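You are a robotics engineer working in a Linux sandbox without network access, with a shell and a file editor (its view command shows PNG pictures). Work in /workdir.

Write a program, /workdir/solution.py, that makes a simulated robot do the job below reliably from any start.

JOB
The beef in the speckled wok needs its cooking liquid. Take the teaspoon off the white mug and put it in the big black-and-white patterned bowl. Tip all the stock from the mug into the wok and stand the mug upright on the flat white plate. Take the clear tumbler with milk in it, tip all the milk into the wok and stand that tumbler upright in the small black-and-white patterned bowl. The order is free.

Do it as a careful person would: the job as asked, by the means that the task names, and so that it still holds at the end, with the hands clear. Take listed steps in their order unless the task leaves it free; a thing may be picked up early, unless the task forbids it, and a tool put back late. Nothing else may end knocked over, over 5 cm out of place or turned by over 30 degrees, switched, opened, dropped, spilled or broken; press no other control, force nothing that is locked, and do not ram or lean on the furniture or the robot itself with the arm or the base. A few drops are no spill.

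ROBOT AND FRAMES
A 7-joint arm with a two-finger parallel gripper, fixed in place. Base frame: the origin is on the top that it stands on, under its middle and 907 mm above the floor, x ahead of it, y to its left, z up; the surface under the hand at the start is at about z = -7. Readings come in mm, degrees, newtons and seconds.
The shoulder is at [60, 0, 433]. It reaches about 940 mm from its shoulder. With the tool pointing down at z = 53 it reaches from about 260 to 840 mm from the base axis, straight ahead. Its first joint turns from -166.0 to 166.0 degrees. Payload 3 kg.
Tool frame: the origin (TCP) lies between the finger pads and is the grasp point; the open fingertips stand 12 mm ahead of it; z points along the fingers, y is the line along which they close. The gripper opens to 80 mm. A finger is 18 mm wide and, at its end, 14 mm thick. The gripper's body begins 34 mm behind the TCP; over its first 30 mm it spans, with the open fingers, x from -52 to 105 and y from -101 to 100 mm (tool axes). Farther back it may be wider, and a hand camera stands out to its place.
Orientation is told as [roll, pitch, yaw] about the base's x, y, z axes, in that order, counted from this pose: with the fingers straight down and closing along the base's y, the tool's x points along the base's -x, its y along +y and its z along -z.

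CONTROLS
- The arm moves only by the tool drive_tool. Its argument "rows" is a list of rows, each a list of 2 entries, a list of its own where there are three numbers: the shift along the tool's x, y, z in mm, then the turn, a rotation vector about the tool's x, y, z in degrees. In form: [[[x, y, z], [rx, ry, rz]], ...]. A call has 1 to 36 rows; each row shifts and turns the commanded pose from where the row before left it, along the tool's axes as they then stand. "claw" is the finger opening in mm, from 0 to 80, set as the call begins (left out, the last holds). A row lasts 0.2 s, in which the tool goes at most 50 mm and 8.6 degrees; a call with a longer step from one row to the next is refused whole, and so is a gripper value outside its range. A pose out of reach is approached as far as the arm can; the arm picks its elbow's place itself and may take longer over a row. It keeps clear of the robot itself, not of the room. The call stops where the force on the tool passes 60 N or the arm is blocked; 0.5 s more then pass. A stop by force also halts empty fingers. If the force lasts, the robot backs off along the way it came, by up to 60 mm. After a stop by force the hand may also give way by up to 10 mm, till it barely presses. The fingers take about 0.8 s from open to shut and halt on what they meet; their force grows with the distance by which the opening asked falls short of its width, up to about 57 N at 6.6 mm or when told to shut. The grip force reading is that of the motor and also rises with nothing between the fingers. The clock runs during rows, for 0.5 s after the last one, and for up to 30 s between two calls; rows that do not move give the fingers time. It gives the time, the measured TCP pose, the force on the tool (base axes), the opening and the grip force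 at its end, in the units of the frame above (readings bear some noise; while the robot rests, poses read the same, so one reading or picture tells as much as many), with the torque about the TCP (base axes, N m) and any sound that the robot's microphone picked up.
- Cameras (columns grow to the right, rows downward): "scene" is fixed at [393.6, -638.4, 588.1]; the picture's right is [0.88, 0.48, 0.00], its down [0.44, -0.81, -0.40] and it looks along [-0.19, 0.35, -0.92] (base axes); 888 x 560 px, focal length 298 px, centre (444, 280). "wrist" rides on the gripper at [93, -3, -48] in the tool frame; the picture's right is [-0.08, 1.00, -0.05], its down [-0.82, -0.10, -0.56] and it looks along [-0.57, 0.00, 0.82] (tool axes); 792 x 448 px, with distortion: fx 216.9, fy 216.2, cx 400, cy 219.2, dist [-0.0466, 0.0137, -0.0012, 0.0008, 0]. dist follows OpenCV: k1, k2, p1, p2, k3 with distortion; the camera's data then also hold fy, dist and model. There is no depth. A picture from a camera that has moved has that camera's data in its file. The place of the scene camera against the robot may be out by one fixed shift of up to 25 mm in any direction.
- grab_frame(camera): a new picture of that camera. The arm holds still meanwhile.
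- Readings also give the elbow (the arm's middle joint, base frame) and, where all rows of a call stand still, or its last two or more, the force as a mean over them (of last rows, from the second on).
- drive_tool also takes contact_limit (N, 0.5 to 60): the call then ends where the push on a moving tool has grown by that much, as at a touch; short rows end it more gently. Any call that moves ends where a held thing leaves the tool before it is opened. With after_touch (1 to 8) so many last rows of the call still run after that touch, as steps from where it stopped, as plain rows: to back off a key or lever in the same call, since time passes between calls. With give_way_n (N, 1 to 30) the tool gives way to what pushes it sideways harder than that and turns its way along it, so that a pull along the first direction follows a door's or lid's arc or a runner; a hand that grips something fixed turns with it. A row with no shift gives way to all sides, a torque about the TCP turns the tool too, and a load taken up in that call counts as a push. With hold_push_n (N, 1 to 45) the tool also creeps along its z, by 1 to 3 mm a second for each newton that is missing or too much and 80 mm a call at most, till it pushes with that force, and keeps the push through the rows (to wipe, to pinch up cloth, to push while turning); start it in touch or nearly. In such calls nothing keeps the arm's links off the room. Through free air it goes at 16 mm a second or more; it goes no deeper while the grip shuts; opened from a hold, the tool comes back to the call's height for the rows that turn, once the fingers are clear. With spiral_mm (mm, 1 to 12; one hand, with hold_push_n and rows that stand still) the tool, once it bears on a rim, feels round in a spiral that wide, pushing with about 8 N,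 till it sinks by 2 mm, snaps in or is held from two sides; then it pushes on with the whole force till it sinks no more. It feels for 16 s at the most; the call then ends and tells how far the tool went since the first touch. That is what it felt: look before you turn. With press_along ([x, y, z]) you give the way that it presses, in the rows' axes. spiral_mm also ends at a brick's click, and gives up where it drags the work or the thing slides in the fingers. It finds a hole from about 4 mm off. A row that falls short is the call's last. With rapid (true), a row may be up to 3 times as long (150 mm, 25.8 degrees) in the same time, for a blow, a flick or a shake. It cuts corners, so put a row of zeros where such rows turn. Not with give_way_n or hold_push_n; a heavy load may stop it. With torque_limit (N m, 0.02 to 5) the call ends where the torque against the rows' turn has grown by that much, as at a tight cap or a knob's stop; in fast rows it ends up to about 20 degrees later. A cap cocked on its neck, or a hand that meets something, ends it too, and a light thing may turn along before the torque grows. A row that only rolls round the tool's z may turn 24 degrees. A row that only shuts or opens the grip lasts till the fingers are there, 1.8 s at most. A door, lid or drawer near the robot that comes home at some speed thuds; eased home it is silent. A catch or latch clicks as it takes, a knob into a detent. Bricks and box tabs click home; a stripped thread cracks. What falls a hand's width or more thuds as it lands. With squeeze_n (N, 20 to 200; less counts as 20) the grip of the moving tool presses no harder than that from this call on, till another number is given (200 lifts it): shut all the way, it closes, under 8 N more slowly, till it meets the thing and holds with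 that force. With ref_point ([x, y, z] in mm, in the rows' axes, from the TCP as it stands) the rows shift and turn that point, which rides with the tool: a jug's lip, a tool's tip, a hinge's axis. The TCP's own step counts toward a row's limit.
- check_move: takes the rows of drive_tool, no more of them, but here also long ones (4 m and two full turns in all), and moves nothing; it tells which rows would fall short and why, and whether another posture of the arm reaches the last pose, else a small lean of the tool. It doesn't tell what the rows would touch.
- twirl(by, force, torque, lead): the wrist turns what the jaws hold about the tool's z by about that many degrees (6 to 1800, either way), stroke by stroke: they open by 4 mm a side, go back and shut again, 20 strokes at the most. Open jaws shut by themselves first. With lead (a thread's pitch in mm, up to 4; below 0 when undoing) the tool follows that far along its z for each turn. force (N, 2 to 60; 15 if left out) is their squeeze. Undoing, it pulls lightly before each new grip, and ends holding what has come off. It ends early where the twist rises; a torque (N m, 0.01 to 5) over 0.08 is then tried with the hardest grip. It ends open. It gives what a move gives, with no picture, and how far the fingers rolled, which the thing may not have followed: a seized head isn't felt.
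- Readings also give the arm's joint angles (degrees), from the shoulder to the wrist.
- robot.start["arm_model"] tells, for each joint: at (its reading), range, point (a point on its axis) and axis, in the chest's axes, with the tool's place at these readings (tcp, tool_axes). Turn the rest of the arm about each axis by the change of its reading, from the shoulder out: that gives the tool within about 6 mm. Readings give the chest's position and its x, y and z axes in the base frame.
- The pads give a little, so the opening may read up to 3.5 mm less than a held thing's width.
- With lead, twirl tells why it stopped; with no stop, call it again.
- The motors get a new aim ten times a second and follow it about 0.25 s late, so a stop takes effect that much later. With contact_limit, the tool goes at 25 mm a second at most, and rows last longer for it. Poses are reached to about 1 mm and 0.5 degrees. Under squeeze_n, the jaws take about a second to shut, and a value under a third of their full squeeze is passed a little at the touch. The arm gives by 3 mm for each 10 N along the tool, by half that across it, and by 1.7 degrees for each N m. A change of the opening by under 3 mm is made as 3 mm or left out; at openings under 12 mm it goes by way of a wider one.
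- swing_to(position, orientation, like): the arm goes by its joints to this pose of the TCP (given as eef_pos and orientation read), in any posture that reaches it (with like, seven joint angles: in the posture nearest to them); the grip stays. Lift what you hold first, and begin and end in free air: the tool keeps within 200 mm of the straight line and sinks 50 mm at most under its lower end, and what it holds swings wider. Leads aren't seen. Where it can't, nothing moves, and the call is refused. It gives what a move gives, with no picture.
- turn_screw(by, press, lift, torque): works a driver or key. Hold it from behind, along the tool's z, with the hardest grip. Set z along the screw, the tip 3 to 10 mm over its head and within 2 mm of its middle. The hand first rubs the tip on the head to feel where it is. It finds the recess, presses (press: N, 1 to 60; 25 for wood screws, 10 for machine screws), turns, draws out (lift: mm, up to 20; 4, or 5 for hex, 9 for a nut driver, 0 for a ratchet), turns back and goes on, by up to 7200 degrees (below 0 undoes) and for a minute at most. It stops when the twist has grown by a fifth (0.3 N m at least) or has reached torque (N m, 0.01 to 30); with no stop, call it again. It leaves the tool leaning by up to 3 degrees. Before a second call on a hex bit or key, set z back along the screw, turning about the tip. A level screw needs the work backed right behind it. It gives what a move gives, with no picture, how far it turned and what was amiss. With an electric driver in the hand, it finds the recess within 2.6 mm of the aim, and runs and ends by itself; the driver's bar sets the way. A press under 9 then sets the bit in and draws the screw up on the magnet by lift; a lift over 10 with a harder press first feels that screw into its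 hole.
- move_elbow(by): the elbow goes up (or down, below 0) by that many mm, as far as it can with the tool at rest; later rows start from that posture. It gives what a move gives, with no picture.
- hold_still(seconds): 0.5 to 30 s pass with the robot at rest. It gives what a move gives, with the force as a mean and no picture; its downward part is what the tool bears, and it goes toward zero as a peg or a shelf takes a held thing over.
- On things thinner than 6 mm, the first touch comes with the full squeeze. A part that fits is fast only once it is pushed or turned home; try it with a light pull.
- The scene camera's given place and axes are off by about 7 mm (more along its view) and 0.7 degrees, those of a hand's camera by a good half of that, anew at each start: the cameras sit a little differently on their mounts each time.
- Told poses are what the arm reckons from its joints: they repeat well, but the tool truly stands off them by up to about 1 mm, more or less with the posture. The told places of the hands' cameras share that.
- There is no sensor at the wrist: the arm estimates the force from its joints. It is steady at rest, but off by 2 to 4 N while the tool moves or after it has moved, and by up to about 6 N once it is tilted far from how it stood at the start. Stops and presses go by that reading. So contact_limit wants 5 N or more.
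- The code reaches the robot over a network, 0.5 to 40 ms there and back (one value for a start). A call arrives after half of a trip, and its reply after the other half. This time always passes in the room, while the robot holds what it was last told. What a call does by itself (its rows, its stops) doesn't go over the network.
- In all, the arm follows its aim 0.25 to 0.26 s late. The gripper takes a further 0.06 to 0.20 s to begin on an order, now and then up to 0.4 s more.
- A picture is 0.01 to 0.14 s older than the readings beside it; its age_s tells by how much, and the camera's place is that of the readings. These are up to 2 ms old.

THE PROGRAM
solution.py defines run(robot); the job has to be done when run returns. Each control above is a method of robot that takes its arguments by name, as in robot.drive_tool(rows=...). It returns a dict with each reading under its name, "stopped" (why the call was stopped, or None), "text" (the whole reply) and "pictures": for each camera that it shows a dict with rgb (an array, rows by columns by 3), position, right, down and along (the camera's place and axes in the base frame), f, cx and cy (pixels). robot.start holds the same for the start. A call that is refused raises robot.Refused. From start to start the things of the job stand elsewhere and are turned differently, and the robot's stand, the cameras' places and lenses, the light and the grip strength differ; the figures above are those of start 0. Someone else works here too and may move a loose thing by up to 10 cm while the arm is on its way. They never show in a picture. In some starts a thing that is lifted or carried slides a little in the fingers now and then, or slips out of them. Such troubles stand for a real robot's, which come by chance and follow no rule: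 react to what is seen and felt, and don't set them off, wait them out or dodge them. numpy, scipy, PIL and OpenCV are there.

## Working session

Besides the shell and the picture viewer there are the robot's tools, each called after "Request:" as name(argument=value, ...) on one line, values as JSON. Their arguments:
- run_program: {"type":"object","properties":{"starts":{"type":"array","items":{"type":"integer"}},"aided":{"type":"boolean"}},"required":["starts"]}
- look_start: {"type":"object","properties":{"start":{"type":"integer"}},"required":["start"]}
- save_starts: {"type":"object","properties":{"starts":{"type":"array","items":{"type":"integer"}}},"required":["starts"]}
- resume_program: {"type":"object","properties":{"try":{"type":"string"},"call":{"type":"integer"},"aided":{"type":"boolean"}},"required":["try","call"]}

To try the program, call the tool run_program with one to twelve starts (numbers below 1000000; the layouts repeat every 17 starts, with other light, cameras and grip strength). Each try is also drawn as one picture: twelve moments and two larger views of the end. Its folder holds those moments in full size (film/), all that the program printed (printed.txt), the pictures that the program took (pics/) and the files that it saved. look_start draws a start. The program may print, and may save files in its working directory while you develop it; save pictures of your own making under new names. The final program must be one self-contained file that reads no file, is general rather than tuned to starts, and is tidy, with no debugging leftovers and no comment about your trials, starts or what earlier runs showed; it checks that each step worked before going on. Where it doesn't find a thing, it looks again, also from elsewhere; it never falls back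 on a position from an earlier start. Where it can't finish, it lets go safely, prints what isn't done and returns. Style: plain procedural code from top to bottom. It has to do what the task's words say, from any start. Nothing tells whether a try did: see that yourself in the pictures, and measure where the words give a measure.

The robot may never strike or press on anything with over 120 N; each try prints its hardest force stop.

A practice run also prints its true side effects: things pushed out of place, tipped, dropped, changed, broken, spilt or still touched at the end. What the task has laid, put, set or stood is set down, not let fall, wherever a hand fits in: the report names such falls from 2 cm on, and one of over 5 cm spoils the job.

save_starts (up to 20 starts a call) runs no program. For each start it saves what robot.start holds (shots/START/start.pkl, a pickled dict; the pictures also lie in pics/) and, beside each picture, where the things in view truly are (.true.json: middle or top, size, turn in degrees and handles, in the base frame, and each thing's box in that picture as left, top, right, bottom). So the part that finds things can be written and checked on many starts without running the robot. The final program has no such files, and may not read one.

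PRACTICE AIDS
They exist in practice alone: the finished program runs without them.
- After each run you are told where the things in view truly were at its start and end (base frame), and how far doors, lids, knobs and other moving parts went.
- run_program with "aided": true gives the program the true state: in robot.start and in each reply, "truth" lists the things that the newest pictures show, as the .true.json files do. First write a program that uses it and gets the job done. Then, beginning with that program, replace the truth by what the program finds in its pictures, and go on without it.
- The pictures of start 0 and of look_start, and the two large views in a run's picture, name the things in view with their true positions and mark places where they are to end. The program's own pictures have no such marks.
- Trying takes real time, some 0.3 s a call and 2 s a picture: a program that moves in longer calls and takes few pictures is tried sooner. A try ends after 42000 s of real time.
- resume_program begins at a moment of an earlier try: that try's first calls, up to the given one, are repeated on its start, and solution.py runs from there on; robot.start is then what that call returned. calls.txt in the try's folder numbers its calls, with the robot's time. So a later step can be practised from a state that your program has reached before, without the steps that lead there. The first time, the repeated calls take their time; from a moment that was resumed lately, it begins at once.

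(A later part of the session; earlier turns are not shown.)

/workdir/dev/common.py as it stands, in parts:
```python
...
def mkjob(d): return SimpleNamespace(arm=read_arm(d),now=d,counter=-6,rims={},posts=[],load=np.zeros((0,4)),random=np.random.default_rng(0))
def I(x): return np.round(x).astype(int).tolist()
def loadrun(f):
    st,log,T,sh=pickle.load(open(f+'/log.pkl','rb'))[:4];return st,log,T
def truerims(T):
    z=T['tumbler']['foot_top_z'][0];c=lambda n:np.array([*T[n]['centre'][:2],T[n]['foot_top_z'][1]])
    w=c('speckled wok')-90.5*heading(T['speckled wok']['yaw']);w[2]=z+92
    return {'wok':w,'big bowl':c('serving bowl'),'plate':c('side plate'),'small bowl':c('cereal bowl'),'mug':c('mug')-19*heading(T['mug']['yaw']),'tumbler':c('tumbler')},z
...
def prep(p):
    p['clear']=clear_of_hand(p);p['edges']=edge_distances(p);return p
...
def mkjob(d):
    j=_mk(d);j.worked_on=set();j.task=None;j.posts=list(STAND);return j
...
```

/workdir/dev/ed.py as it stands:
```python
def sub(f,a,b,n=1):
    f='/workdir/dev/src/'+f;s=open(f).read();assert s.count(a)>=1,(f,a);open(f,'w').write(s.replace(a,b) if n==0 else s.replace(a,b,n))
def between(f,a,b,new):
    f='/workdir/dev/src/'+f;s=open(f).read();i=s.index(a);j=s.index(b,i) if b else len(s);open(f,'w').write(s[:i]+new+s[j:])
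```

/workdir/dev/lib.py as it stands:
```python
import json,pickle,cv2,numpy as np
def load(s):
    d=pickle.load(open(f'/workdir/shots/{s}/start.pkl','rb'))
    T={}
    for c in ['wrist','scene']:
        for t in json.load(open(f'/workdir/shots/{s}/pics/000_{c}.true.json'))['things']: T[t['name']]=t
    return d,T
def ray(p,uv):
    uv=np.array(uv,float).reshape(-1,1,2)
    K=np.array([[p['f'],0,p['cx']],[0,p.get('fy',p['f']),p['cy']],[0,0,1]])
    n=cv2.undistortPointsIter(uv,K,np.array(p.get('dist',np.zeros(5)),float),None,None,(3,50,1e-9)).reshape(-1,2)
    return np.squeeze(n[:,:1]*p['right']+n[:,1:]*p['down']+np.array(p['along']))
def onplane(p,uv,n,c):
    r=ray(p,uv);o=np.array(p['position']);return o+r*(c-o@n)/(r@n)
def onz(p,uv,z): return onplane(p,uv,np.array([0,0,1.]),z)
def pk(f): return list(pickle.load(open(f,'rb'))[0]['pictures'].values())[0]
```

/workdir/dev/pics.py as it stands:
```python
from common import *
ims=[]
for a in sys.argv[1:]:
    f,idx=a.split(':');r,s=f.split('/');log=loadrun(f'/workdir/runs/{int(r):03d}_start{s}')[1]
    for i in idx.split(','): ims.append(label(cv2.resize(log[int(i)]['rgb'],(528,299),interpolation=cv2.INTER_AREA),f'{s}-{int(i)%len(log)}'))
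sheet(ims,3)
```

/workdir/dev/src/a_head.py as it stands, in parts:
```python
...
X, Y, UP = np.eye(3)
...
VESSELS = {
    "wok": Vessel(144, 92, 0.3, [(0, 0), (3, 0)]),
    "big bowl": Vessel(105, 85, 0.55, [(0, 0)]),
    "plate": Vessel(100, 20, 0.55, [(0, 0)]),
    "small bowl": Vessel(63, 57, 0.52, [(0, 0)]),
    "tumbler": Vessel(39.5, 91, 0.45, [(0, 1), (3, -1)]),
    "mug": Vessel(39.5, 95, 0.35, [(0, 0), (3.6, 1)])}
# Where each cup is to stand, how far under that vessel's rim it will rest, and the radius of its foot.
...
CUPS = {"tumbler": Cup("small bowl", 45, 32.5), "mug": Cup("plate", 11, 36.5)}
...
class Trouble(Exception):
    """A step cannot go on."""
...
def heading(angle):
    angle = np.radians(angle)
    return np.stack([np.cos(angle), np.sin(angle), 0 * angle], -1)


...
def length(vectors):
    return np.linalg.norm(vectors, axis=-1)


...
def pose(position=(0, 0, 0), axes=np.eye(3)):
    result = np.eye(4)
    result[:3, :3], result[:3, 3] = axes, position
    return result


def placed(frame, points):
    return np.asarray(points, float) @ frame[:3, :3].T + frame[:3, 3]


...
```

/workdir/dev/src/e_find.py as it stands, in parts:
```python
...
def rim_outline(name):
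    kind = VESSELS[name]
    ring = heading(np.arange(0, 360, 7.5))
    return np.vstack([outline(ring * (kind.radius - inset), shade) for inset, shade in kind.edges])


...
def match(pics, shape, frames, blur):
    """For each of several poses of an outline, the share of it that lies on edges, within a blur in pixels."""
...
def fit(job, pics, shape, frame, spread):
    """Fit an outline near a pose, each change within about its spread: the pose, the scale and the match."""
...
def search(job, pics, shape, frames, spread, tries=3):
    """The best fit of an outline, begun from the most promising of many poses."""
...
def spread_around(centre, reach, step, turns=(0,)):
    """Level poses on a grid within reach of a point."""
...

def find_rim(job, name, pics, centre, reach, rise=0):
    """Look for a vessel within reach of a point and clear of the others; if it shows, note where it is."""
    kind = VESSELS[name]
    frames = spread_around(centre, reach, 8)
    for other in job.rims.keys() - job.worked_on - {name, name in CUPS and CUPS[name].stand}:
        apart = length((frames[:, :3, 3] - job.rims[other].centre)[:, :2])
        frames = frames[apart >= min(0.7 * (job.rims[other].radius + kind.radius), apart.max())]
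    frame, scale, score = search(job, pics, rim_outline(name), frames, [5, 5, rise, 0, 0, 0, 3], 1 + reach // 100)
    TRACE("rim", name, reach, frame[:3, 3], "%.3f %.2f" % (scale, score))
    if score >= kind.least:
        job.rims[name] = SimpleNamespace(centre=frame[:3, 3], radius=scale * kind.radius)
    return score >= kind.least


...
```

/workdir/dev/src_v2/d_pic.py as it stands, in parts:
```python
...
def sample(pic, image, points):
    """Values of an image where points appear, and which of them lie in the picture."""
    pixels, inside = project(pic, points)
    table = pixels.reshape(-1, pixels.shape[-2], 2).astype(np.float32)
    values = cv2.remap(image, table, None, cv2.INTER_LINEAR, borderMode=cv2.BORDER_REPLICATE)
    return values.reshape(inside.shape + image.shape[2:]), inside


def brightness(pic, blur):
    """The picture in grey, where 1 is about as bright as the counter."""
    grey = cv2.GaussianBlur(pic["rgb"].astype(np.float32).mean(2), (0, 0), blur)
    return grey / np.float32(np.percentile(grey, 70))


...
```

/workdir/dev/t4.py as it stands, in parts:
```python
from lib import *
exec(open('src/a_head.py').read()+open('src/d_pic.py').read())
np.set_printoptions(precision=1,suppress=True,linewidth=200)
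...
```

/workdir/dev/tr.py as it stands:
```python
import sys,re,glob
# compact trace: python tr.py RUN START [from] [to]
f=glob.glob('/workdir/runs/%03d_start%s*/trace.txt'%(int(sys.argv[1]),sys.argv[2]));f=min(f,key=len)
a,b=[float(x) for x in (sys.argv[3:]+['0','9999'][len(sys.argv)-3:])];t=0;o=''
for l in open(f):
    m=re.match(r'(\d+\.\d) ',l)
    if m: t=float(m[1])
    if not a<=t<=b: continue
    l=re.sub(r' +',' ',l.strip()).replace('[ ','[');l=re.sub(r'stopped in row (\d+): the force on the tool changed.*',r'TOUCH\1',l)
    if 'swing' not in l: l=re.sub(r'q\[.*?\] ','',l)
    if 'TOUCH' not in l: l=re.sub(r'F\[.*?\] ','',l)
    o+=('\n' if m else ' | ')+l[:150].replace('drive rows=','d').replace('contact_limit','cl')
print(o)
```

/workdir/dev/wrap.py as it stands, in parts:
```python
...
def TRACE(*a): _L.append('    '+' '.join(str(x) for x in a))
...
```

```bash
cd /workdir/dev; python - <<'E'
from ed import *
sub('e_find.py','def find_rim(','''def dark_inside(pics, centres):
    """Which places show a white ring round a dark middle, as the mug does whether full or empty."""
    ring, found = heading(np.arange(0, 360, 30)), False
    for pic in pics:
        (rim, seen), (middle, _) = (sample(pic, brightness(pic, 1), centres[:, None] + points)
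                                    for points in (ring * 37, ring * 15 - UP * 65))
        found |= seen.all(1) & (np.percentile(rim, 35, axis=1) > 1.5 * np.percentile(middle, 40, axis=1) + 0.15)
    return found


def find_rim(''')
E
cat > t31.py <<'E'
from common import *
import common,re
common.TRACE=lambda *a:None
for f in sys.argv[1:]:
    st,log,T=loadrun(f);o=[];n=0
    for l in open(f+'/trace.txt'):
        if l.startswith('pic'): n=int(l.split()[1])
        m=re.match(r'\s*rim mug (\d+) \[(.*)\] \S+ (\S+)',l)
        if m:
            c=np.array(m[2].split(),float);p=log[n];ring=heading(np.arange(0,360,30));b=brightness(p,1)
            r=np.percentile(sample(p,b,(c+ring*37)[None])[0],35);k=np.percentile(sample(p,b,(c+ring*15-UP*65)[None])[0],40);o.append('%d/%d:%s'%(r*100,k*100,m[3][2:]))
    pics=[prep(p) for p in log[:3]];T0=dict(T);T0.update(log[2]['truth']);R,z=truerims(T0);job=mkjob(st);sn=int(f.split('start')[1]);job.hob=np.load('hobs.npy')[sn]
    fr=spread_around(placed(job.hob,[370,220,95]),480,8);fr=fr[dark_inside(pics,fr[:,:3,3])];k=length((fr[:,:3,3]-R['mug'])[:,:2])>35
    for other in list(VESSELS)[:5]: k&=length((fr[:,:3,3]-R[other])[:,:2])>.7*(VESSELS[other].radius+39)
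    b=search(job,pics,rim_outline('mug'),fr[k],[5,5,6,0,0,0,3],4)
    print(sn,*o[:8],'false',k.sum(),'%.2f'%b[2],I(placed(np.linalg.inv(job.hob),b[0][:3,3])),flush=True)
E
(python t31.py ../runs/019_start* ../runs/018_start{17,19,20} > /tmp/a.txt 2>&1 & python t31.py ../runs/018_start{21,23,24,25} ../runs/015_start* > /tmp/b.txt 2>&1; wait); cat /tmp/a.txt /tmp/b.txt
```

```text
22 79/11:49 93/9:49 95/8:52 95/8:53 94/9:57 81/6:48 94/5:61 false 392 0.24 [262, 609, 95]
26 84/9:62 90/7:57 98/10:62 97/11:65 95/7:69 81/26:55 99/14:66 false 615 0.25 [476, 527, 99]
27 82/9:46 76/9:30 66/9:34 83/10:46 68/10:35 67/10:35 69/11:48 85/10:46 false 623 0.21 [485, 603, 101]
61 81/7:59 82/8:56 92/9:55 91/10:59 81/5:61 81/77:50 88/14:59 false 513 0.19 [265, 607, 97]
17 81/6:49 81/7:42 86/6:52 91/7:53 85/7:51 55/21:45 82/12:55 false 544 0.19 [226, 22, 101]
19 88/10:55 81/13:53 89/16:50 86/15:52 85/12:54 65/43:42 92/9:63 85/12:57 false 382 0.26 [262, 603, 98]
20 78/11:52 85/6:52 85/6:57 84/6:60 91/8:67 86/10:49 90/10:61 false 390 0.22 [268, 599, 101]
21 94/17:48 95/16:51 97/15:57 96/15:59 99/16:63 71/10:50 109/15:63 false 358 0.25 [481, 515, 100]
23 95/11:59 96/7:52 106/9:60 113/10:62 99/4:68 61/25:50 103/9:69 false 272 0.21 [268, -86, 90]
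24 88/7:55 96/10:54 106/13:54 104/12:57 100/11:52 89/50:44 102/8:56 false 498 0.21 [478, 524, 101]
25 83/13:50 89/15:48 94/19:48 88/18:48 88/10:62 67/19:45 96/21:56 false 469 0.21 [267, 599, 101]
12 87/11:53 86/10:45 94/10:51 92/8:61 54/13:51 95/8:64 false 379 0.17 [216, 68, 106]
13 85/10:55 99/13:56 101/15:61 104/12:67 80/12:52 104/14:67 false 528 0.20 [128, -147, 85]
16 77/8:48 90/13:40 93/10:51 89/13:47 85/10:47 94/15:58 false 305 0.23 [279, 611, 96]
```

```bash
cd /workdir/dev; cat > t32.py <<'E'
from common import *
import common,re,collections
common.TRACE=lambda *a:None
S=collections.defaultdict(list);P=collections.defaultdict(list);rng=np.random.default_rng(0)
for f in sys.argv[1:]:
    st,log,T=loadrun(f);n=0;job=mkjob(st)
    for l in open(f+'/trace.txt'):
        if l.startswith('pic'): n=int(l.split()[1])
        m=re.match(r'\s*rim (.*) 0 \[(.*)\] \S+ (\S+)',l)
        if m and float(m[3])>.2:
            c=np.array(m[2].split(),float);p=prep(log[n]);P[m[1]].append(float(m[3]))
            for i in range(6):
                d=heading(rng.uniform(0,360))*rng.uniform(20,70);r=fit(job,[p],rim_outline(m[1]),pose(c+d),[5,5,0,0,0,0,3])
                if length(r[0][:3,3]-c)>6: S[m[1]].append((r[2],length(r[0][:3,3]-c)))
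for k in S: print(k,'true',sorted(P[k])[:5],'false',len(S[k]),['%.2f@%d'%x for x in sorted(S[k])[-5:]])
E
(python t32.py ../runs/019_start* ../runs/018_start{17,19,20} > /tmp/a.txt 2>&1 & python t32.py ../runs/018_start{21,23,24,25} ../runs/015_start* > /tmp/b.txt 2>&1; wait); cat /tmp/a.txt /tmp/b.txt
```

```text
mug true [0.3, 0.35, 0.36, 0.42, 0.42] false 238 ['0.23@14', '0.23@11', '0.26@10', '0.29@10', '0.32@8']
big bowl true [0.64, 0.64, 0.66, 0.66, 0.66] false 37 ['0.12@71', '0.13@49', '0.13@70', '0.14@64', '0.17@28']
tumbler true [0.52, 0.54, 0.55, 0.56, 0.57] false 108 ['0.15@23', '0.15@34', '0.16@76', '0.16@75', '0.19@16']
wok true [0.38, 0.41, 0.41, 0.47, 0.48] false 78 ['0.25@32', '0.26@32', '0.26@27', '0.27@20', '0.33@11']
small bowl true [0.59, 0.65, 0.65, 0.66, 0.66] false 107 ['0.26@31', '0.28@16', '0.29@25', '0.32@23', '0.34@58']
plate true [0.62, 0.66, 0.66, 0.66, 0.69] false 111 ['0.33@8', '0.34@7', '0.41@6', '0.42@7', '0.45@6']
mug true [0.4, 0.44, 0.45, 0.45, 0.47] false 208 ['0.28@9', '0.28@8', '0.29@8', '0.29@7', '0.43@6']
big bowl true [0.62, 0.64, 0.66, 0.66, 0.67] false 37 ['0.15@32', '0.16@76', '0.16@32', '0.17@36', '0.17@69']
tumbler true [0.5, 0.52, 0.54, 0.55, 0.55] false 106 ['0.19@35', '0.19@25', '0.20@35', '0.20@13', '0.22@24']
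wok true [0.43, 0.44, 0.46, 0.46, 0.47] false 74 ['0.26@22', '0.28@12', '0.30@12', '0.32@6', '0.34@7']
small bowl true [0.63, 0.63, 0.64, 0.66, 0.68] false 71 ['0.26@29', '0.27@23', '0.28@6', '0.30@22', '0.30@60']
plate true [0.59, 0.61, 0.62, 0.63, 0.64] false 76 ['0.28@9', '0.30@6', '0.32@9', '0.43@6', '0.44@74']
```

```bash
cd /workdir/dev; python - <<'E'
from ed import *
between('e_find.py','def find_rim(',None,'''def find_rim(job, name, pics, centre, reach, rise=0, margin=0):
    """Look for a vessel within reach of a point and clear of the others; if it shows, note where it is."""
    kind = VESSELS[name]
    frames = spread_around(centre, reach, 8)
    for other in job.rims.keys() - job.worked_on - {name, name in CUPS and CUPS[name].stand}:
        apart = length((frames[:, :3, 3] - job.rims[other].centre)[:, :2])
        frames = frames[apart >= min(0.7 * (job.rims[other].radius + kind.radius), apart.max())]
    if name == "mug" and reach:
        dark = dark_inside(pics, frames[:, :3, 3])
        frames = frames[dark >= dark.any()]
    frame, scale, score = search(job, pics, rim_outline(name), frames, [5, 5, rise, 0, 0, 0, 3], 1 + reach // 70)
    TRACE("rim", name, reach, frame[:3, 3], "%.3f %.2f" % (scale, score))
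    if score < kind.least + margin:
        return False
    job.rims[name] = SimpleNamespace(centre=frame[:3, 3], radius=scale * kind.radius)
    return True


def drift_of(job, name, pic):
    """Find a vessel again in a picture and tell how far it is from where it was."""
    before = job.rims[name].centre
    if not (find_rim(job, name, [pic], before, 0, margin=0.1) or find_rim(job, name, [pic], before, 140)):
        raise Trouble(f"the {name} is not to be seen")
    return length(job.rims[name].centre - before)


''')
for a,b in(('105, 85, 0.55','105, 85, 0.5'),('100, 20, 0.55','100, 20, 0.5'),('63, 57, 0.52','63, 57, 0.5'),('91, 0.45','91, 0.42'),('95, 0.35','95, 0.28')): sub('a_head.py',a,b)
E
./build.sh wrap.py; for s in 26 22 27 61; do grep -B12 'laid' ../runs/019_start$s/trace.txt | grep -E 'TRUE teaspoon|claw|contact' | sed 's/q\[[^]]*\]//; s/  */ /g' | tail -4 | cut -c1-110; done
```

```text
1107 ../solution.py
28.4 drive rows=6 contact_limit=6 [ 634.3 -586.2 58.8] F[ 0. 1.8 -1.9] op 27.6/23.9 
 TRUE teaspoon [ 671 -603 36 155 26]
29.5 drive rows=2 claw=35.6 [ 634.3 -586.2 58.8] F[-0.2 2.2 -2. ] op 35.6/0.0 
 TRUE teaspoon [ 676 -609 21 159 13]
34.8 drive rows=5 contact_limit=6 [ 685.4 -548.2 59.8] F[-0.1 1.1 2.2] op 27.3/57.8 
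 TRUE teaspoon [ 718 -576 36 138 25]
36.0 drive rows=2 claw=35.3 [ 685.1 -547.6 59.7] F[-0.6 2.3 1.1] op 35.3/0.1 
 TRUE teaspoon [ 723 -579 22 137 13]
130.2 drive rows=6 contact_limit=6 [616.3 608.3 57.8] F[-0.1 -1.2 1.5] op 27.4/22.8 
 TRUE teaspoon [ 653 627 35 -154 26]
131.3 drive rows=2 claw=35.4 [615.4 608.1 58.1] F[ 0.6 -0.2 1. ] op 35.5/0.0 
 TRUE teaspoon [ 660 628 20 -152 13]
48.3 drive rows=6 contact_limit=6 [616.8 608. 56.1] F[-1.6 0.5 -0.9] op 27.4/39.2 
 TRUE teaspoon [ 656 628 33 -153 24]
49.4 drive rows=2 claw=35.4 [617.2 607.7 56.4] F[-1.5 0.5 -0.9] op 35.4/0.0 
 TRUE teaspoon [ 661 628 20 -149 12]
```

Request:
run_program(starts=[28,29,30,31,32,33,34,35,36,37,38,39], aided=true)

```text
start 28: the program ran to its end; ended at 128 s after 81 calls; force stops 0; side effects: none; picture: runs/020_start28/film.png
truly, at the start (base frame, mm): teaspoon middle [349.0, -725.0, 92.0], turned 136.0 degrees; serving bowl middle [727.0, -528.0, 33.0], turned -135.0 degrees; mug middle [336.0, -712.0, 38.0], turned 137.0 degrees; speckled wok middle [83.0, -552.0, 49.0], turned 83.0 degrees; side plate middle [549.0, -704.0, 1.0], turned 143.0 degrees; tumbler middle [417.0, -591.0, 37.0], turned 154.0 degrees; cereal bowl middle [499.0, -384.0, 20.0], turned 50.0 degrees
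truly, at the end (base frame, mm): teaspoon middle [723.0, -510.0, 18.0], turned 104.0 degrees; serving bowl middle [727.0, -528.0, 33.0], turned -135.0 degrees; mug middle [525.0, -698.0, 45.0], turned -169.0 degrees; speckled wok middle [83.0, -552.0, 49.0], turned 83.0 degrees; side plate middle [549.0, -704.0, 1.0], turned 143.0 degrees; tumbler middle [500.0, -383.0, 49.0], turned -161.0 degrees; cereal bowl middle [501.0, -383.0, 20.0], turned 50.0 degrees; left zone key middle [156.0, -448.0, -4.0], slid to -0.0 (shut 0.0, open 2.0); top hob unit pan drawer middle [274.0, -362.0, -131.0], slid to 0.0 (shut 0.0, open 475.0)
truly, parts that move: left zone key slides from 0 (shut) to 2 (open) mm: -0 at the start, -0 to -0 on the way, -0 at the end; top hob unit pan drawer slides from 0 (shut) to 475 (open) mm: 0 at the start, 0 to 0 on the way, 0 at the end; minus key slides from 0 (shut) to 2 (open) mm: -0 at the start, -0 to -0 on the way, -0 at the end; top left unit drawer slides from 0 (shut) to 475 (open) mm: 0 at the start, 0 to 0 on the way, 0 at the end; plus key slides from 0 (shut) to 2 (open) mm: -0 at the start, -0 to -0 on the way, -0 at the end

start 29: the program ran to its end; ended at 134 s after 83 calls; force stops 0; side effects: none; picture: runs/020_start29/film.png
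truly, at the start (base frame, mm): teaspoon middle [688.0, -446.0, 94.0], turned 157.0 degrees; serving bowl middle [928.0, -83.0, 35.0], turned 68.0 degrees; mug middle [671.0, -439.0, 40.0], turned 157.0 degrees; speckled wok middle [386.0, -458.0, 51.0], turned 143.0 degrees; side plate middle [832.0, -328.0, 3.0], turned -170.0 degrees; tumbler middle [642.0, -274.0, 39.0], turned 168.0 degrees; cereal bowl middle [715.0, -101.0, 22.0], turned 64.0 degrees; plus key middle [232.0, -291.0, -2.0], slid to -0.0 (shut 0.0, open 2.0); minus key middle [282.0, -295.0, -2.0], slid to -0.0 (shut 0.0, open 2.0); right zone key middle [137.0, -281.0, -2.0], slid to -0.0 (shut 0.0, open 2.0); left zone key middle [376.0, -305.0, -2.0], slid to -0.0 (shut 0.0, open 2.0); beef chunk middle [370.0, -478.0, 19.0], turned -169.0 degrees
truly, at the end (base frame, mm): teaspoon middle [910.0, -87.0, 21.0], turned -167.0 degrees; serving bowl middle [928.0, -83.0, 35.0], turned 68.0 degrees; mug middle [813.0, -327.0, 46.0], turned 176.0 degrees; speckled wok middle [386.0, -458.0, 51.0], turned 143.0 degrees; side plate middle [832.0, -328.0, 3.0], turned -170.0 degrees; tumbler middle [717.0, -102.0, 51.0], turned 178.0 degrees; cereal bowl middle [717.0, -102.0, 22.0], turned 64.0 degrees; left zone key middle [376.0, -305.0, -2.0], slid to -0.0 (shut 0.0, open 2.0); top hob unit pan drawer middle [427.0, -168.0, -129.0], slid to 0.0 (shut 0.0, open 475.0); minus key middle [282.0, -295.0, -2.0], slid to -0.0 (shut 0.0, open 2.0)
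truly, parts that move: plus key slides from 0 (shut) to 2 (open) mm: -0 at the start, -0 to -0 on the way, -0 at the end; minus key slides from 0 (shut) to 2 (open) mm: -0 at the start, -0 to -0 on the way, -0 at the end; right zone key slides from 0 (shut) to 2 (open) mm: -0 at the start, -0 to -0 on the way, -0 at the end; left zone key slides from 0 (shut) to 2 (open) mm: -0 at the start, -0 to -0 on the way, -0 at the end; top hob unit pan drawer slides from 0 (shut) to 475 (open) mm: 0 at the start, 0 to 0 on the way, 0 at the end; top left unit drawer slides from 0 (shut) to 475 (open) mm: 0 at the start, 0 to 0 on the way, 0 at the end; second left unit drawer slides from 0 (shut) to 475 (open) mm: 0 at the start, 0 to 0 on the way, 0 at the end

start 30: the program ran to its end; ended at 151 s after 90 calls; force stops 0; side effects: none; picture: runs/020_start30/film.png
truly, at the start (base frame, mm): teaspoon middle [262.0, -794.0, 101.0], turned 153.0 degrees; serving bowl middle [686.0, -640.0, 42.0], turned 133.0 degrees; mug middle [246.0, -785.0, 47.0], turned 153.0 degrees; speckled wok middle [33.0, -575.0, 58.0], turned 78.0 degrees; side plate middle [449.0, -758.0, 10.0], turned 140.0 degrees; tumbler middle [345.0, -631.0, 46.0], turned 144.0 degrees; cereal bowl middle [458.0, -434.0, 29.0], turned 119.0 degrees; left zone key middle [108.0, -470.0, 5.0], slid to -0.0 (shut 0.0, open 2.0); garlic slice middle [20.0, -585.0, 32.0], turned -172.0 degrees; beef chunk middle [107.0, -624.0, 26.0], turned -159.0 degrees; beef chunk middle [50.0, -591.0, 23.0], turned 140.0 degrees; beef chunk middle [73.0, -606.0, 23.0], turned 136.0 degrees; minus key middle [41.0, -403.0, 5.0], slid to -0.0 (shut 0.0, open 2.0); beef chunk middle [8.0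, -568.0, 26.0], turned 126.0 degrees; beef chunk middle [87.0, -626.0, 24.0], turned 129.0 degrees; beef chunk middle [51.0, -611.0, 24.0], turned -141.0 degrees
truly, at the end (base frame, mm): teaspoon middle [680.0, -622.0, 27.0], turned 114.0 degrees; serving bowl middle [686.0, -640.0, 42.0], turned 133.0 degrees; mug middle [431.0, -752.0, 53.0], turned 169.0 degrees; speckled wok middle [33.0, -575.0, 58.0], turned 78.0 degrees; side plate middle [449.0, -758.0, 10.0], turned 140.0 degrees; tumbler middle [459.0, -433.0, 58.0], turned 120.0 degrees; cereal bowl middle [460.0, -433.0, 29.0], turned 119.0 degrees; left zone key middle [108.0, -470.0, 5.0], slid to -0.0 (shut 0.0, open 2.0); minus key middle [41.0, -403.0, 5.0], slid to -0.0 (shut 0.0, open 2.0); beef chunk middle [87.0, -626.0, 24.0], turned 126.0 degrees
truly, parts that move: left zone key slides from 0 (shut) to 2 (open) mm: -0 at the start, -0 to -0 on the way, -0 at the end; minus key slides from 0 (shut) to 2 (open) mm: -0 at the start, -0 to -0 on the way, -0 at the end; plus key slides from 0 (shut) to 2 (open) mm: -0 at the start, -0 to -0 on the way, -0 at the end; right zone key slides from 0 (shut) to 2 (open) mm: -0 at the start, -0 to -0 on the way, -0 at the end

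start 31: the program ran to its end; ended at 143 s after 85 calls; force stops 0; side effects: none; picture: runs/020_start31/film.png
truly, at the start (base frame, mm): teaspoon middle [646.0, -455.0, 94.0], turned -168.0 degrees; serving bowl middle [944.0, -101.0, 36.0], turned 155.0 degrees; mug middle [628.0, -459.0, 41.0], turned -168.0 degrees; speckled wok middle [366.0, -447.0, 51.0], turned 122.0 degrees; side plate middle [815.0, -318.0, 3.0], turned 166.0 degrees; tumbler middle [615.0, -310.0, 39.0], turned 179.0 degrees; cereal bowl middle [550.0, -50.0, 22.0], turned -82.0 degrees; left zone key middle [347.0, -303.0, -2.0], slid to -0.0 (shut 0.0, open 2.0); beef chunk middle [454.0, -430.0, 19.0], turned -115.0 degrees; beef chunk middle [417.0, -441.0, 17.0], turned -180.0 degrees; beef chunk middle [442.0, -446.0, 17.0], turned 173.0 degrees; beef chunk middle [390.0, -447.0, 17.0], turned -176.0 degrees; garlic slice middle [364.0, -463.0, 25.0], turned -127.0 degrees; beef chunk middle [405.0, -460.0, 18.0], turned -97.0 degrees; beef chunk middle [345.0, -459.0, 20.0], turned 170.0 degrees; beef chunk middle [424.0, -464.0, 17.0], turned -136.0 degrees
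truly, at the end (base frame, mm): teaspoon middle [926.0, -95.0, 21.0], turned 154.0 degrees; serving bowl middle [944.0, -101.0, 36.0], turned 155.0 degrees; mug middle [796.0, -322.0, 47.0], turned -166.0 degrees; speckled wok middle [366.0, -447.0, 51.0], turned 122.0 degrees; side plate middle [815.0, -318.0, 3.0], turned 166.0 degrees; tumbler middle [549.0, -48.0, 52.0], turned 154.0 degrees; cereal bowl middle [549.0, -49.0, 22.0], turned -82.0 degrees; left zone key middle [347.0, -303.0, -2.0], slid to -0.0 (shut 0.0, open 2.0); top hob unit pan drawer middle [401.0, -167.0, -129.0], slid to 0.0 (shut 0.0, open 475.0); minus key middle [253.0, -292.0, -2.0], slid to -0.0 (shut 0.0, open 2.0)
truly, parts that move: left zone key slides from 0 (shut) to 2 (open) mm: -0 at the start, -0 to -0 on the way, -0 at the end; top hob unit pan drawer slides from 0 (shut) to 475 (open) mm: 0 at the start, 0 to 0 on the way, 0 at the end; minus key slides from 0 (shut) to 2 (open) mm: -0 at the start, -0 to -0 on the way, -0 at the end; top left unit drawer slides from 0 (shut) to 475 (open) mm: 0 at the start, 0 to 0 on the way, 0 at the end; second left unit drawer slides from 0 (shut) to 475 (open) mm: 0 at the start, 0 to 0 on the way, 0 at the end

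start 32: the program ran to its end; ended at 135 s after 84 calls; force stops 0; side effects: none; picture: runs/020_start32/film.png
truly, at the start (base frame, mm): teaspoon middle [685.0, -423.0, 98.0], turned 174.0 degrees; serving bowl middle [913.0, -70.0, 40.0], turned 156.0 degrees; mug middle [667.0, -421.0, 45.0], turned 174.0 degrees; speckled wok middle [409.0, -404.0, 55.0], turned 118.0 degrees; side plate middle [841.0, -301.0, 7.0], turned 179.0 degrees; tumbler middle [644.0, -265.0, 43.0], turned 160.0 degrees; cereal bowl middle [673.0, 2.0, 26.0], turned -139.0 degrees
truly, at the end (base frame, mm): teaspoon middle [900.0, -58.0, 25.0], turned 136.0 degrees; serving bowl middle [913.0, -70.0, 40.0], turned 156.0 degrees; mug middle [823.0, -304.0, 51.0], turned -168.0 degrees; speckled wok middle [409.0, -404.0, 55.0], turned 118.0 degrees; side plate middle [841.0, -301.0, 7.0], turned 179.0 degrees; tumbler middle [674.0, 3.0, 56.0], turned -149.0 degrees; cereal bowl middle [674.0, 3.0, 26.0], turned -139.0 degrees; left zone key middle [382.0, -280.0, 2.0], slid to -0.0 (shut 0.0, open 2.0); top hob unit pan drawer middle [433.0, -143.0, -125.0], slid to 0.0 (shut 0.0, open 475.0); minus key middle [288.0, -271.0, 2.0], slid to -0.0 (shut 0.0, open 2.0); beef chunk middle [466.0, -425.0, 22.0], turned -140.0 degrees; beef chunk middle [446.0, -419.0, 22.0], turned -102.0 degrees
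truly, parts that move: left zone key slides from 0 (shut) to 2 (open) mm: -0 at the start, -0 to -0 on the way, -0 at the end; minus key slides from 0 (shut) to 2 (open) mm: -0 at the start, -0 to -0 on the way, -0 at the end; plus key slides from 0 (shut) to 2 (open) mm: -0 at the start, -0 to -0 on the way, -0 at the end; top hob unit pan drawer slides from 0 (shut) to 475 (open) mm: 0 at the start, 0 to 0 on the way, 0 at the end; top left unit drawer slides from 0 (shut) to 475 (open) mm: 0 at the start, 0 to 0 on the way, 0 at the end

start 33: the program ran to its end; ended at 164 s after 135 calls; force stops 0; side effects: none; picture: runs/020_start33/film.png
truly, at the start (base frame, mm): teaspoon middle [312.0, -777.0, 98.0], turned 133.0 degrees; serving bowl middle [713.0, -593.0, 40.0], turned 136.0 degrees; mug middle [300.0, -763.0, 45.0], turned 133.0 degrees; speckled wok middle [72.0, -573.0, 55.0], turned 74.0 degrees; side plate middle [502.0, -722.0, 7.0], turned 156.0 degrees; tumbler middle [401.0, -600.0, 43.0], turned 144.0 degrees; cereal bowl middle [448.0, -348.0, 26.0], turned -34.0 degrees; minus key middle [69.0, -400.0, 2.0], slid to -0.0 (shut 0.0, open 2.0); left zone key middle [141.0, -462.0, 2.0], slid to -0.0 (shut 0.0, open 2.0); plus key middle [31.0, -367.0, 2.0], slid to -0.0 (shut 0.0, open 2.0); shallot slice middle [31.0, -556.0, 27.0], turned 177.0 degrees; beef chunk middle [48.0, -565.0, 24.0], turned 122.0 degrees; garlic slice middle [58.0, -582.0, 29.0], turned -175.0 degrees; right zone key middle [-41.0, -305.0, 2.0], slid to -0.0 (shut 0.0, open 2.0); beef chunk middle [27.0, -570.0, 24.0], turned 157.0 degrees; beef chunk middle [88.0, -591.0, 20.0], turned 136.0 degrees
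truly, at the end (base frame, mm): teaspoon middle [312.0, -777.0, 98.0], turned 133.0 degrees; serving bowl middle [713.0, -593.0, 40.0], turned 136.0 degrees; mug middle [300.0, -763.0, 45.0], turned 133.0 degrees; speckled wok middle [72.0, -573.0, 55.0], turned 74.0 degrees; side plate middle [502.0, -722.0, 7.0], turned 156.0 degrees; tumbler middle [448.0, -348.0, 56.0], turned 134.0 degrees; cereal bowl middle [447.0, -348.0, 26.0], turned -34.0 degrees; left zone key middle [141.0, -462.0, 2.0], slid to -0.0 (shut 0.0, open 2.0); minus key middle [69.0, -400.0, 2.0], slid to -0.0 (shut 0.0, open 2.0); beef chunk middle [124.0, -628.0, 21.0], turned 125.0 degrees
truly, parts that move: minus key slides from 0 (shut) to 2 (open) mm: -0 at the start, -0 to -0 on the way, -0 at the end; left zone key slides from 0 (shut) to 2 (open) mm: -0 at the start, -0 to -0 on the way, -0 at the end; plus key slides from 0 (shut) to 2 (open) mm: -0 at the start, -0 to -0 on the way, -0 at the end; right zone key slides from 0 (shut) to 2 (open) mm: -0 at the start, -0 to -0 on the way, -0 at the end
Trouble with the teaspoon: I cannot find the mug.
Trouble with the teaspoon: I cannot find the mug.
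Trouble with the mug: the teaspoon still lies on the mug.
Trouble with the mug: I cannot find the mug.
Trouble with the teaspoon: I cannot find the mug.
Trouble with the teaspoon: I cannot find the mug.
Trouble with the mug: I cannot find the mug.
Trouble with the mug: the teaspoon still lies on the mug.
Not done: the teaspoon is not set down at the big bowl.
Not done: the mug is not emptied into the wok.
Not done: the mug is not set down at the plate.

start 34: the program ran to its end; ended at 124 s after 81 calls; force stops 0; side effects: none; picture: runs/020_start34/film.png
truly, at the start (base frame, mm): teaspoon middle [276.0, -766.0, 94.0], turned 115.0 degrees; serving bowl middle [655.0, -615.0, 35.0], turned 143.0 degrees; mug middle [268.0, -750.0, 40.0], turned 115.0 degrees; speckled wok middle [33.0, -566.0, 51.0], turned 72.0 degrees; side plate middle [460.0, -744.0, 3.0], turned 126.0 degrees; tumbler middle [344.0, -621.0, 39.0], turned 131.0 degrees; cereal bowl middle [389.0, -397.0, 22.0], turned 136.0 degrees; plus key middle [1.0, -360.0, -2.0], slid to -0.0 (shut 0.0, open 2.0); right zone key middle [-66.0, -293.0, -2.0], slid to -0.0 (shut 0.0, open 2.0); minus key middle [36.0, -396.0, -2.0], slid to -0.0 (shut 0.0, open 2.0); shallot slice middle [-8.0, -547.0, 23.0], turned 174.0 degrees
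truly, at the end (base frame, mm): teaspoon middle [653.0, -596.0, 21.0], turned 93.0 degrees; serving bowl middle [655.0, -615.0, 35.0], turned 143.0 degrees; mug middle [442.0, -742.0, 46.0], turned 169.0 degrees; speckled wok middle [33.0, -566.0, 51.0], turned 72.0 degrees; side plate middle [460.0, -744.0, 3.0], turned 126.0 degrees; tumbler middle [388.0, -398.0, 51.0], turned 160.0 degrees; cereal bowl middle [388.0, -398.0, 22.0], turned 136.0 degrees; left zone key middle [104.0, -463.0, -2.0], slid to -0.0 (shut 0.0, open 2.0); minus key middle [36.0, -396.0, -2.0], slid to -0.0 (shut 0.0, open 2.0)
truly, parts that move: plus key slides from 0 (shut) to 2 (open) mm: -0 at the start, -0 to -0 on the way, -0 at the end; right zone key slides from 0 (shut) to 2 (open) mm: -0 at the start, -0 to -0 on the way, -0 at the end; minus key slides from 0 (shut) to 2 (open) mm: -0 at the start, -0 to -0 on the way, -0 at the end; left zone key slides from 0 (shut) to 2 (open) mm: -0 at the start, -0 to -0 on the way, -0 at the end; hob power key slides from 0 (shut) to 2 (open) mm: -0 at the start, -0 to -0 on the way, -0 at the end

start 35: the program ran to its end; ended at 135 s after 84 calls; force stops 0; side effects: none; picture: runs/020_start35/film.png
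truly, at the start (base frame, mm): teaspoon middle [787.0, 172.0, 92.0], turned -135.0 degrees; serving bowl middle [696.0, 582.0, 33.0], turned 101.0 degrees; mug middle [774.0, 159.0, 38.0], turned -135.0 degrees; speckled wok middle [585.0, -29.0, 49.0], turned 168.0 degrees; side plate middle [814.0, 349.0, 1.0], turned -121.0 degrees; tumbler middle [649.0, 251.0, 37.0], turned -139.0 degrees; cereal bowl middle [419.0, 344.0, 20.0], turned -32.0 degrees
truly, at the end (base frame, mm): teaspoon middle [678.0, 581.0, 18.0], turned -178.0 degrees; serving bowl middle [696.0, 582.0, 33.0], turned 101.0 degrees; mug middle [807.0, 333.0, 45.0], turned -117.0 degrees; speckled wok middle [585.0, -29.0, 49.0], turned 168.0 degrees; side plate middle [814.0, 349.0, 1.0], turned -121.0 degrees; tumbler middle [419.0, 343.0, 50.0], turned -165.0 degrees; cereal bowl middle [419.0, 343.0, 20.0], turned -32.0 degrees; left zone key middle [471.0, 45.0, -4.0], slid to -0.0 (shut 0.0, open 2.0); top hob unit pan drawer middle [412.0, 179.0, -131.0], slid to 0.0 (shut 0.0, open 475.0); minus key middle [398.0, -14.0, -4.0], slid to -0.0 (shut 0.0, open 2.0)
truly, parts that move: top hob unit pan drawer slides from 0 (shut) to 475 (open) mm: 0 at the start, 0 to 0 on the way, 0 at the end; left zone key slides from 0 (shut) to 2 (open) mm: -0 at the start, -0 to -0 on the way, -0 at the end; minus key slides from 0 (shut) to 2 (open) mm: -0 at the start, -0 to -0 on the way, -0 at the end; top left unit drawer slides from 0 (shut) to 475 (open) mm: 0 at the start, 0 to 0 on the way, 0 at the end; plus key slides from 0 (shut) to 2 (open) mm: -0 at the start, -0 to -0 on the way, -0 at the end

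start 36: the program ran to its end; ended at 142 s after 104 calls; force stops 0; side effects: none; picture: runs/020_start36/film.png
truly, at the start (base frame, mm): teaspoon middle [365.0, -713.0, 94.0], turned 153.0 degrees; serving bowl middle [722.0, -552.0, 35.0], turned 134.0 degrees; mug middle [349.0, -705.0, 40.0], turned 153.0 degrees; speckled wok middle [99.0, -556.0, 51.0], turned 97.0 degrees; side plate middle [520.0, -672.0, 3.0], turned 153.0 degrees; tumbler middle [404.0, -546.0, 39.0], turned 147.0 degrees; cereal bowl middle [508.0, -316.0, 22.0], turned -165.0 degrees
truly, at the end (base frame, mm): teaspoon middle [325.0, -675.0, 57.0], turned 109.0 degrees; serving bowl middle [722.0, -552.0, 35.0], turned 134.0 degrees; mug middle [349.0, -705.0, 40.0], turned 153.0 degrees; speckled wok middle [99.0, -556.0, 51.0], turned 97.0 degrees; side plate middle [520.0, -672.0, 3.0], turned 153.0 degrees; tumbler middle [510.0, -314.0, 51.0], turned 121.0 degrees; cereal bowl middle [510.0, -314.0, 22.0], turned -165.0 degrees; left zone key middle [144.0, -425.0, -2.0], slid to -0.0 (shut 0.0, open 2.0); beef chunk middle [167.0, -587.0, 17.0], turned 148.0 degrees; beef chunk middle [211.0, -632.0, 26.0], turned 77.0 degrees; minus key middle [69.0, -366.0, -2.0], slid to -0.0 (shut 0.0, open 2.0); beef chunk middle [183.0, -618.0, 17.0], turned 142.0 degrees; beef chunk middle [120.0, -566.0, 16.0], turned 159.0 degrees; beef chunk middle [200.0, -645.0, 20.0], turned -175.0 degrees; shallot slice middle [176.0, -635.0, 25.0], turned -154.0 degrees; beef chunk middle [144.0, -596.0, 17.0], turned -160.0 degrees
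truly, parts that move: left zone key slides from 0 (shut) to 2 (open) mm: -0 at the start, -0 to -0 on the way, -0 at the end; minus key slides from 0 (shut) to 2 (open) mm: -0 at the start, -0 to -0 on the way, -0 at the end
Trouble with the teaspoon: the teaspoon is not in the fingers.
Trouble with the teaspoon: the teaspoon is not to be seen.
Trouble with the mug: the teaspoon still lies on the mug.
Trouble with the mug: the teaspoon still lies on the mug.
Trouble with the teaspoon: the teaspoon is not to be seen.
Trouble with the teaspoon: the teaspoon is not to be seen.
Trouble with the mug: the teaspoon still lies on the mug.
Trouble with the mug: the teaspoon still lies on the mug.
Not done: the teaspoon is not set down at the big bowl.
Not done: the mug is not emptied into the wok.
Not done: the mug is not set down at the plate.

start 37: the program ran to its end; ended at 133 s after 82 calls; force stops 0; side effects: none; picture: runs/020_start37/film.png
truly, at the start (base frame, mm): teaspoon middle [750.0, -375.0, 96.0], turned 174.0 degrees; serving bowl middle [877.0, 68.0, 38.0], turned 117.0 degrees; mug middle [732.0, -373.0, 43.0], turned 174.0 degrees; speckled wok middle [458.0, -359.0, 54.0], turned 117.0 degrees; side plate middle [888.0, -215.0, 6.0], turned -174.0 degrees; tumbler middle [688.0, -220.0, 42.0], turned 164.0 degrees; cereal bowl middle [602.0, 72.0, 24.0], turned 101.0 degrees; shallot slice middle [416.0, -375.0, 26.0], turned -140.0 degrees; garlic slice middle [454.0, -375.0, 28.0], turned -132.0 degrees; beef chunk middle [435.0, -370.0, 22.0], turned 165.0 degrees; minus key middle [324.0, -247.0, 1.0], slid to -0.0 (shut 0.0, open 2.0); beef chunk middle [423.0, -387.0, 22.0], turned -160.0 degrees; shallot slice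 middle [437.0, -401.0, 28.0], turned -134.0 degrees; beef chunk middle [406.0, -398.0, 23.0], turned 102.0 degrees; plus key middle [274.0, -247.0, 1.0], slid to -0.0 (shut 0.0, open 2.0); beef chunk middle [481.0, -361.0, 19.0], turned 179.0 degrees
truly, at the end (base frame, mm): teaspoon middle [862.0, 79.0, 23.0], turned 141.0 degrees; serving bowl middle [877.0, 68.0, 38.0], turned 117.0 degrees; mug middle [858.0, -215.0, 49.0], turned -169.0 degrees; speckled wok middle [458.0, -359.0, 54.0], turned 117.0 degrees; side plate middle [888.0, -215.0, 6.0], turned -174.0 degrees; tumbler middle [603.0, 73.0, 54.0], turned 139.0 degrees; cereal bowl middle [603.0, 73.0, 24.0], turned 101.0 degrees; left zone key middle [419.0, -247.0, 1.0], slid to -0.0 (shut 0.0, open 2.0); top hob unit pan drawer middle [456.0, -106.0, -127.0], slid to 0.0 (shut 0.0, open 475.0); minus key middle [324.0, -247.0, 1.0], slid to -0.0 (shut 0.0, open 2.0); beef chunk middle [495.0, -375.0, 20.0], turned -102.0 degrees; beef chunk middle [558.0, -388.0, 20.0], turned 162.0 degrees; beef chunk middle [514.0, -381.0, 20.0], turned -141.0 degrees
truly, parts that move: minus key slides from 0 (shut) to 2 (open) mm: -0 at the start, -0 to -0 on the way, -0 at the end; plus key slides from 0 (shut) to 2 (open) mm: -0 at the start, -0 to -0 on the way, -0 at the end; right zone key slides from 0 (shut) to 2 (open) mm: -0 at the start, -0 to -0 on the way, -0 at the end; top hob unit pan drawer slides from 0 (shut) to 475 (open) mm: 0 at the start, 0 to 0 on the way, 0 at the end; left zone key slides from 0 (shut) to 2 (open) mm: -0 at the start, -0 to -0 on the way, -0 at the end; top left unit drawer slides from 0 (shut) to 475 (open) mm: 0 at the start, 0 to 0 on the way, 0 at the end

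start 38: the program ran to its end; ended at 125 s after 81 calls; force stops 0; side effects: none; picture: runs/020_start38/film.png
truly, at the start (base frame, mm): teaspoon middle [297.0, -744.0, 96.0], turned 125.0 degrees; serving bowl middle [691.0, -571.0, 38.0], turned -51.0 degrees; mug middle [287.0, -729.0, 43.0], turned 125.0 degrees; speckled wok middle [75.0, -543.0, 53.0], turned 82.0 degrees; side plate middle [490.0, -700.0, 5.0], turned 144.0 degrees; tumbler middle [386.0, -560.0, 41.0], turned 149.0 degrees; cereal bowl middle [488.0, -408.0, 24.0], turned 82.0 degrees
truly, at the end (base frame, mm): teaspoon middle [691.0, -553.0, 23.0], turned 99.0 degrees; serving bowl middle [691.0, -572.0, 38.0], turned -51.0 degrees; mug middle [475.0, -689.0, 49.0], turned 140.0 degrees; speckled wok middle [75.0, -543.0, 53.0], turned 82.0 degrees; side plate middle [490.0, -700.0, 5.0], turned 144.0 degrees; tumbler middle [486.0, -406.0, 54.0], turned -169.0 degrees; cereal bowl middle [486.0, -406.0, 24.0], turned 83.0 degrees; left zone key middle [130.0, -426.0, 0.0], slid to -0.0 (shut 0.0, open 2.0); beef chunk middle [133.0, -590.0, 19.0], turned 133.0 degrees; minus key middle [59.0, -362.0, 0.0], slid to -0.0 (shut 0.0, open 2.0); beef chunk middle [164.0, -646.0, 28.0], turned 57.0 degrees; beef chunk middle [140.0, -625.0, 20.0], turned 127.0 degrees; beef chunk middle [110.0, -593.0, 19.0], turned -175.0 degrees; beef chunk middle [96.0, -578.0, 20.0], turned -138.0 degrees
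truly, parts that move: left zone key slides from 0 (shut) to 2 (open) mm: -0 at the start, -0 to -0 on the way, -0 at the end; minus key slides from 0 (shut) to 2 (open) mm: -0 at the start, -0 to -0 on the way, -0 at the end

start 39: the program ran to its end; ended at 132 s after 82 calls; force stops 0; side effects: none; picture: runs/020_start39/film.png
truly, at the start (base frame, mm): teaspoon middle [317.0, -780.0, 95.0], turned 130.0 degrees; serving bowl middle [735.0, -593.0, 37.0], turned 136.0 degrees; mug middle [305.0, -766.0, 42.0], turned 130.0 degrees; speckled wok middle [90.0, -557.0, 52.0], turned 71.0 degrees; side plate middle [508.0, -751.0, 4.0], turned 135.0 degrees; tumbler middle [381.0, -619.0, 40.0], turned 137.0 degrees; cereal bowl middle [480.0, -361.0, 23.0], turned 92.0 degrees
truly, at the end (base frame, mm): teaspoon middle [728.0, -576.0, 22.0], turned 116.0 degrees; serving bowl middle [735.0, -593.0, 37.0], turned 136.0 degrees; mug middle [478.0, -726.0, 48.0], turned 165.0 degrees; speckled wok middle [90.0, -557.0, 52.0], turned 71.0 degrees; side plate middle [508.0, -751.0, 4.0], turned 135.0 degrees; tumbler middle [480.0, -362.0, 53.0], turned 108.0 degrees; cereal bowl middle [480.0, -362.0, 23.0], turned 92.0 degrees; lid middle [418.0, -926.0, 173.0], turned -178.0 degrees; measuring jug middle [688.0, -882.0, 67.0], turned 11.0 degrees; sweet soy bottle middle [418.0, -926.0, 86.0], turned -178.0 degrees; lid middle [269.0, -889.0, 262.0], turned -177.0 degrees
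truly, parts that move: top hob unit pan drawer slides from 0 (shut) to 475 (open) mm: 0 at the start, 0 to 0 on the way, 0 at the end; left zone key slides from 0 (shut) to 2 (open) mm: -0 at the start, -0 to -0 on the way, -0 at the end; minus key slides from 0 (shut) to 2 (open) mm: -0 at the start, -0 to -0 on the way, -0 at the end; top left unit drawer slides from 0 (shut) to 475 (open) mm: 0 at the start, 0 to 0 on the way, 0 at the end; plus key slides from 0 (shut) to 2 (open) mm: -0 at the start, -0 to -0 on the way, -0 at the end
```

```bash
cd /workdir/dev; python tr.py 20 33 0 28 | cut -c1-420; python tr.py 20 36 18 45 | cut -c1-330; python pics.py 20/33:0,1,2 20/36:5,8,9
```

```text
 | TRUE teaspoon [312 -777 98 133 3] | TRUE serving bowl [713 -593 40 136 0] | TRUE mug [300 -763 45 133 0] | TRUE speckled wok [72 -573 55 74 0] | TRUE side plate [502 -722 7 156 0] | TRUE tumbler [401 -600 43 144 0] | TRUE cereal bowl [448 -348 26 -34 0]
2.1 swing [268.2 -245.6 318.6] q[-66 -26 22 161 0 54 -75] op 80.0/0.0 | best 0 of 1 ease 25 cost 0 [24.1 30.8 -62. 142.9 11. 8.8 -125.8]
4.8 swing [387.3 -97.6 178.4] q[-17 6 -1 155 8 35 -109] op 80.0/0.0
7.2 swing [420.5 -380.1 234.2] q[23 30 -62 143 8 9 -124] op 80.0/0.0 | pic 0
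9.1 d5 [516.4 -544.3 234. ] op 80.0/0.1 | pic 1
10.9 d5 [324.5 -613.6 213.6] op 80.0/0.1 | pic 2 | rim wok 480 [52.8 -660.5 89.8] 0.999 0.49 | rim big bowl 480 [715.5 -593.4 83.1] 1.012 0.75 | rim plate 480 [504.5 -724. 17.2] 1.003 0.77 | rim small bowl 480 [448.2 -349.6 56. ] 0.988 0.65 | rim tumbler 480 [402.4 -601.2 88. ] 1.021 0.73 | rim mug 480 [594.6 -617.5 94.2] 0.966 0.18 | best 0 of 1 ease 21 cost 0 None
15.5 d5 [273. -482.5 254.3] op 80.0/0.0 | pic 3
17.4 d6 [482.7 -639.1 242.7] op 80.0/0.1 | pic 4
19.3 d6 [544.4 -413.7 264.3] op 80.0/0.1 | pic 5 | rim mug 480 [258.6 -808.3 98.9] 0.985 0.20 | TROUBLE I cannot find the mug
20.8 d1 [544.2 -414.2 263.8] op 80.0/0.0 | best 0 of 1 ease 20 cost 0 None
22.1 d4 [431.4 -376.8 234.6] op 80.0/0.0 | pic 6
23.8 d5 [530.8 -538.5 232.9] op 80.0/0.1 | pic 7
25.4 d5 [339.4 -612.1 213.7] op 80.0/0.0 | pic 8 | rim wok 480 [51.9 -659.7 89.2] 0.997 0.49 | rim big bowl 480 [717.2 -594.3 82.4] 1.021 0.81 | rim plate 480 [504.9 -724.2 17.1] 1.004 0.80 | rim small bowl 480 [449.4 -349.9 57.3] 0.999 0.75 | rim tumbler 480 [402.2 -601.2 88.4] 1.024 0.73 | rim mug 480 [573.9 -228.1 86.1] 1.021 0.23 | best 0 of 1 ease 17 cost 0 None

18.1 swing [364.9 -668.8 166.9] q[-51 48 -14 98 32 13 -83] op 80.1/0.1
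22.2 swing [322.8 -691.8 144. ] q[-69 51 -2 90 86 30 62] op 80.1/0.1 | pic 4 | rim mug 0 [365.8 -713.7 88.6] 0.998 0.53 | spoon [364.3 -713.9 88.6] -27 0.994 0.59
24.8 d2 claw=50 cl=8 [321.4 -691.6 99.6] op 50.1/0.1 | pic 5 | rim mug 0 [365.6 -713.6 88.6] 0.996 0.51
26.2 d2 claw=0 [321.3 -691.5 99.5] op 27.2/66.8
27.6 d4 [321.5 -691.8 123.6] op 28.6/0.1 | TRUE teaspoon [362 -712 94 152 5] | TROUBLE the teaspoon is not in the fingers
28.9 d2 claw=36.6 [321.6 -691.8 123.6] op 36.7/0.1 | TRUE teaspoon [325 -675 57 109 68]
29.8 d2 [321.3 -692.2 153. ] op 36.7/0.1 | best 0 of 1 ease 25 cost 0 [38.5 33.8 -67. 147.6 29.1 9. -137.2]
32.7 swing [443.5 -533.1 192.3] q[-26 38 -26 113 62 17 -10] op 36.7/0.1
36.3 swing [423.9 -330.1 232.5] q[38 32 -67 148 24 8 -133] op 36.7/0.1 | pic 6
37.9 d5 [528.3 -488. 232. ] op 36.7/0.0 | pic 7
39.5 d5 [339.1 -567.3 214. ] op 36.7/0.0 | pic 8 | rim wok 480 [109.5 -643.6 87.4] 1.009 0.53 | rim big bowl 480 [722.3 -552.1 77. ] 1.002 0.77 | rim plate 480 [520.1 -673.5 12.6] 1.002 0.80 | rim small bowl 480 [506.3 -316.4 49.5] 0.984 0.79 | rim tumbler 480 [403.2 -546.3 83.4] 1.020 0.73 | rim mug 480 [364.5 -713.9 88.7] 1.00
43.4 d4 [361.7 -670.8 150.9] op 36.7/0.0 | pic 9 | rim mug 0 [366. -713.7 88.4] 1.004 0.61 | spoon [400.1 -713.7 88.4] 86 0.977 0.30 | TROUBLE the teaspoon is not to be seen
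44.3 d1 [362.1 -670.8 152.1] op 36.7/0.1 | best 0 of 1 ease 13 cost 0 None
```

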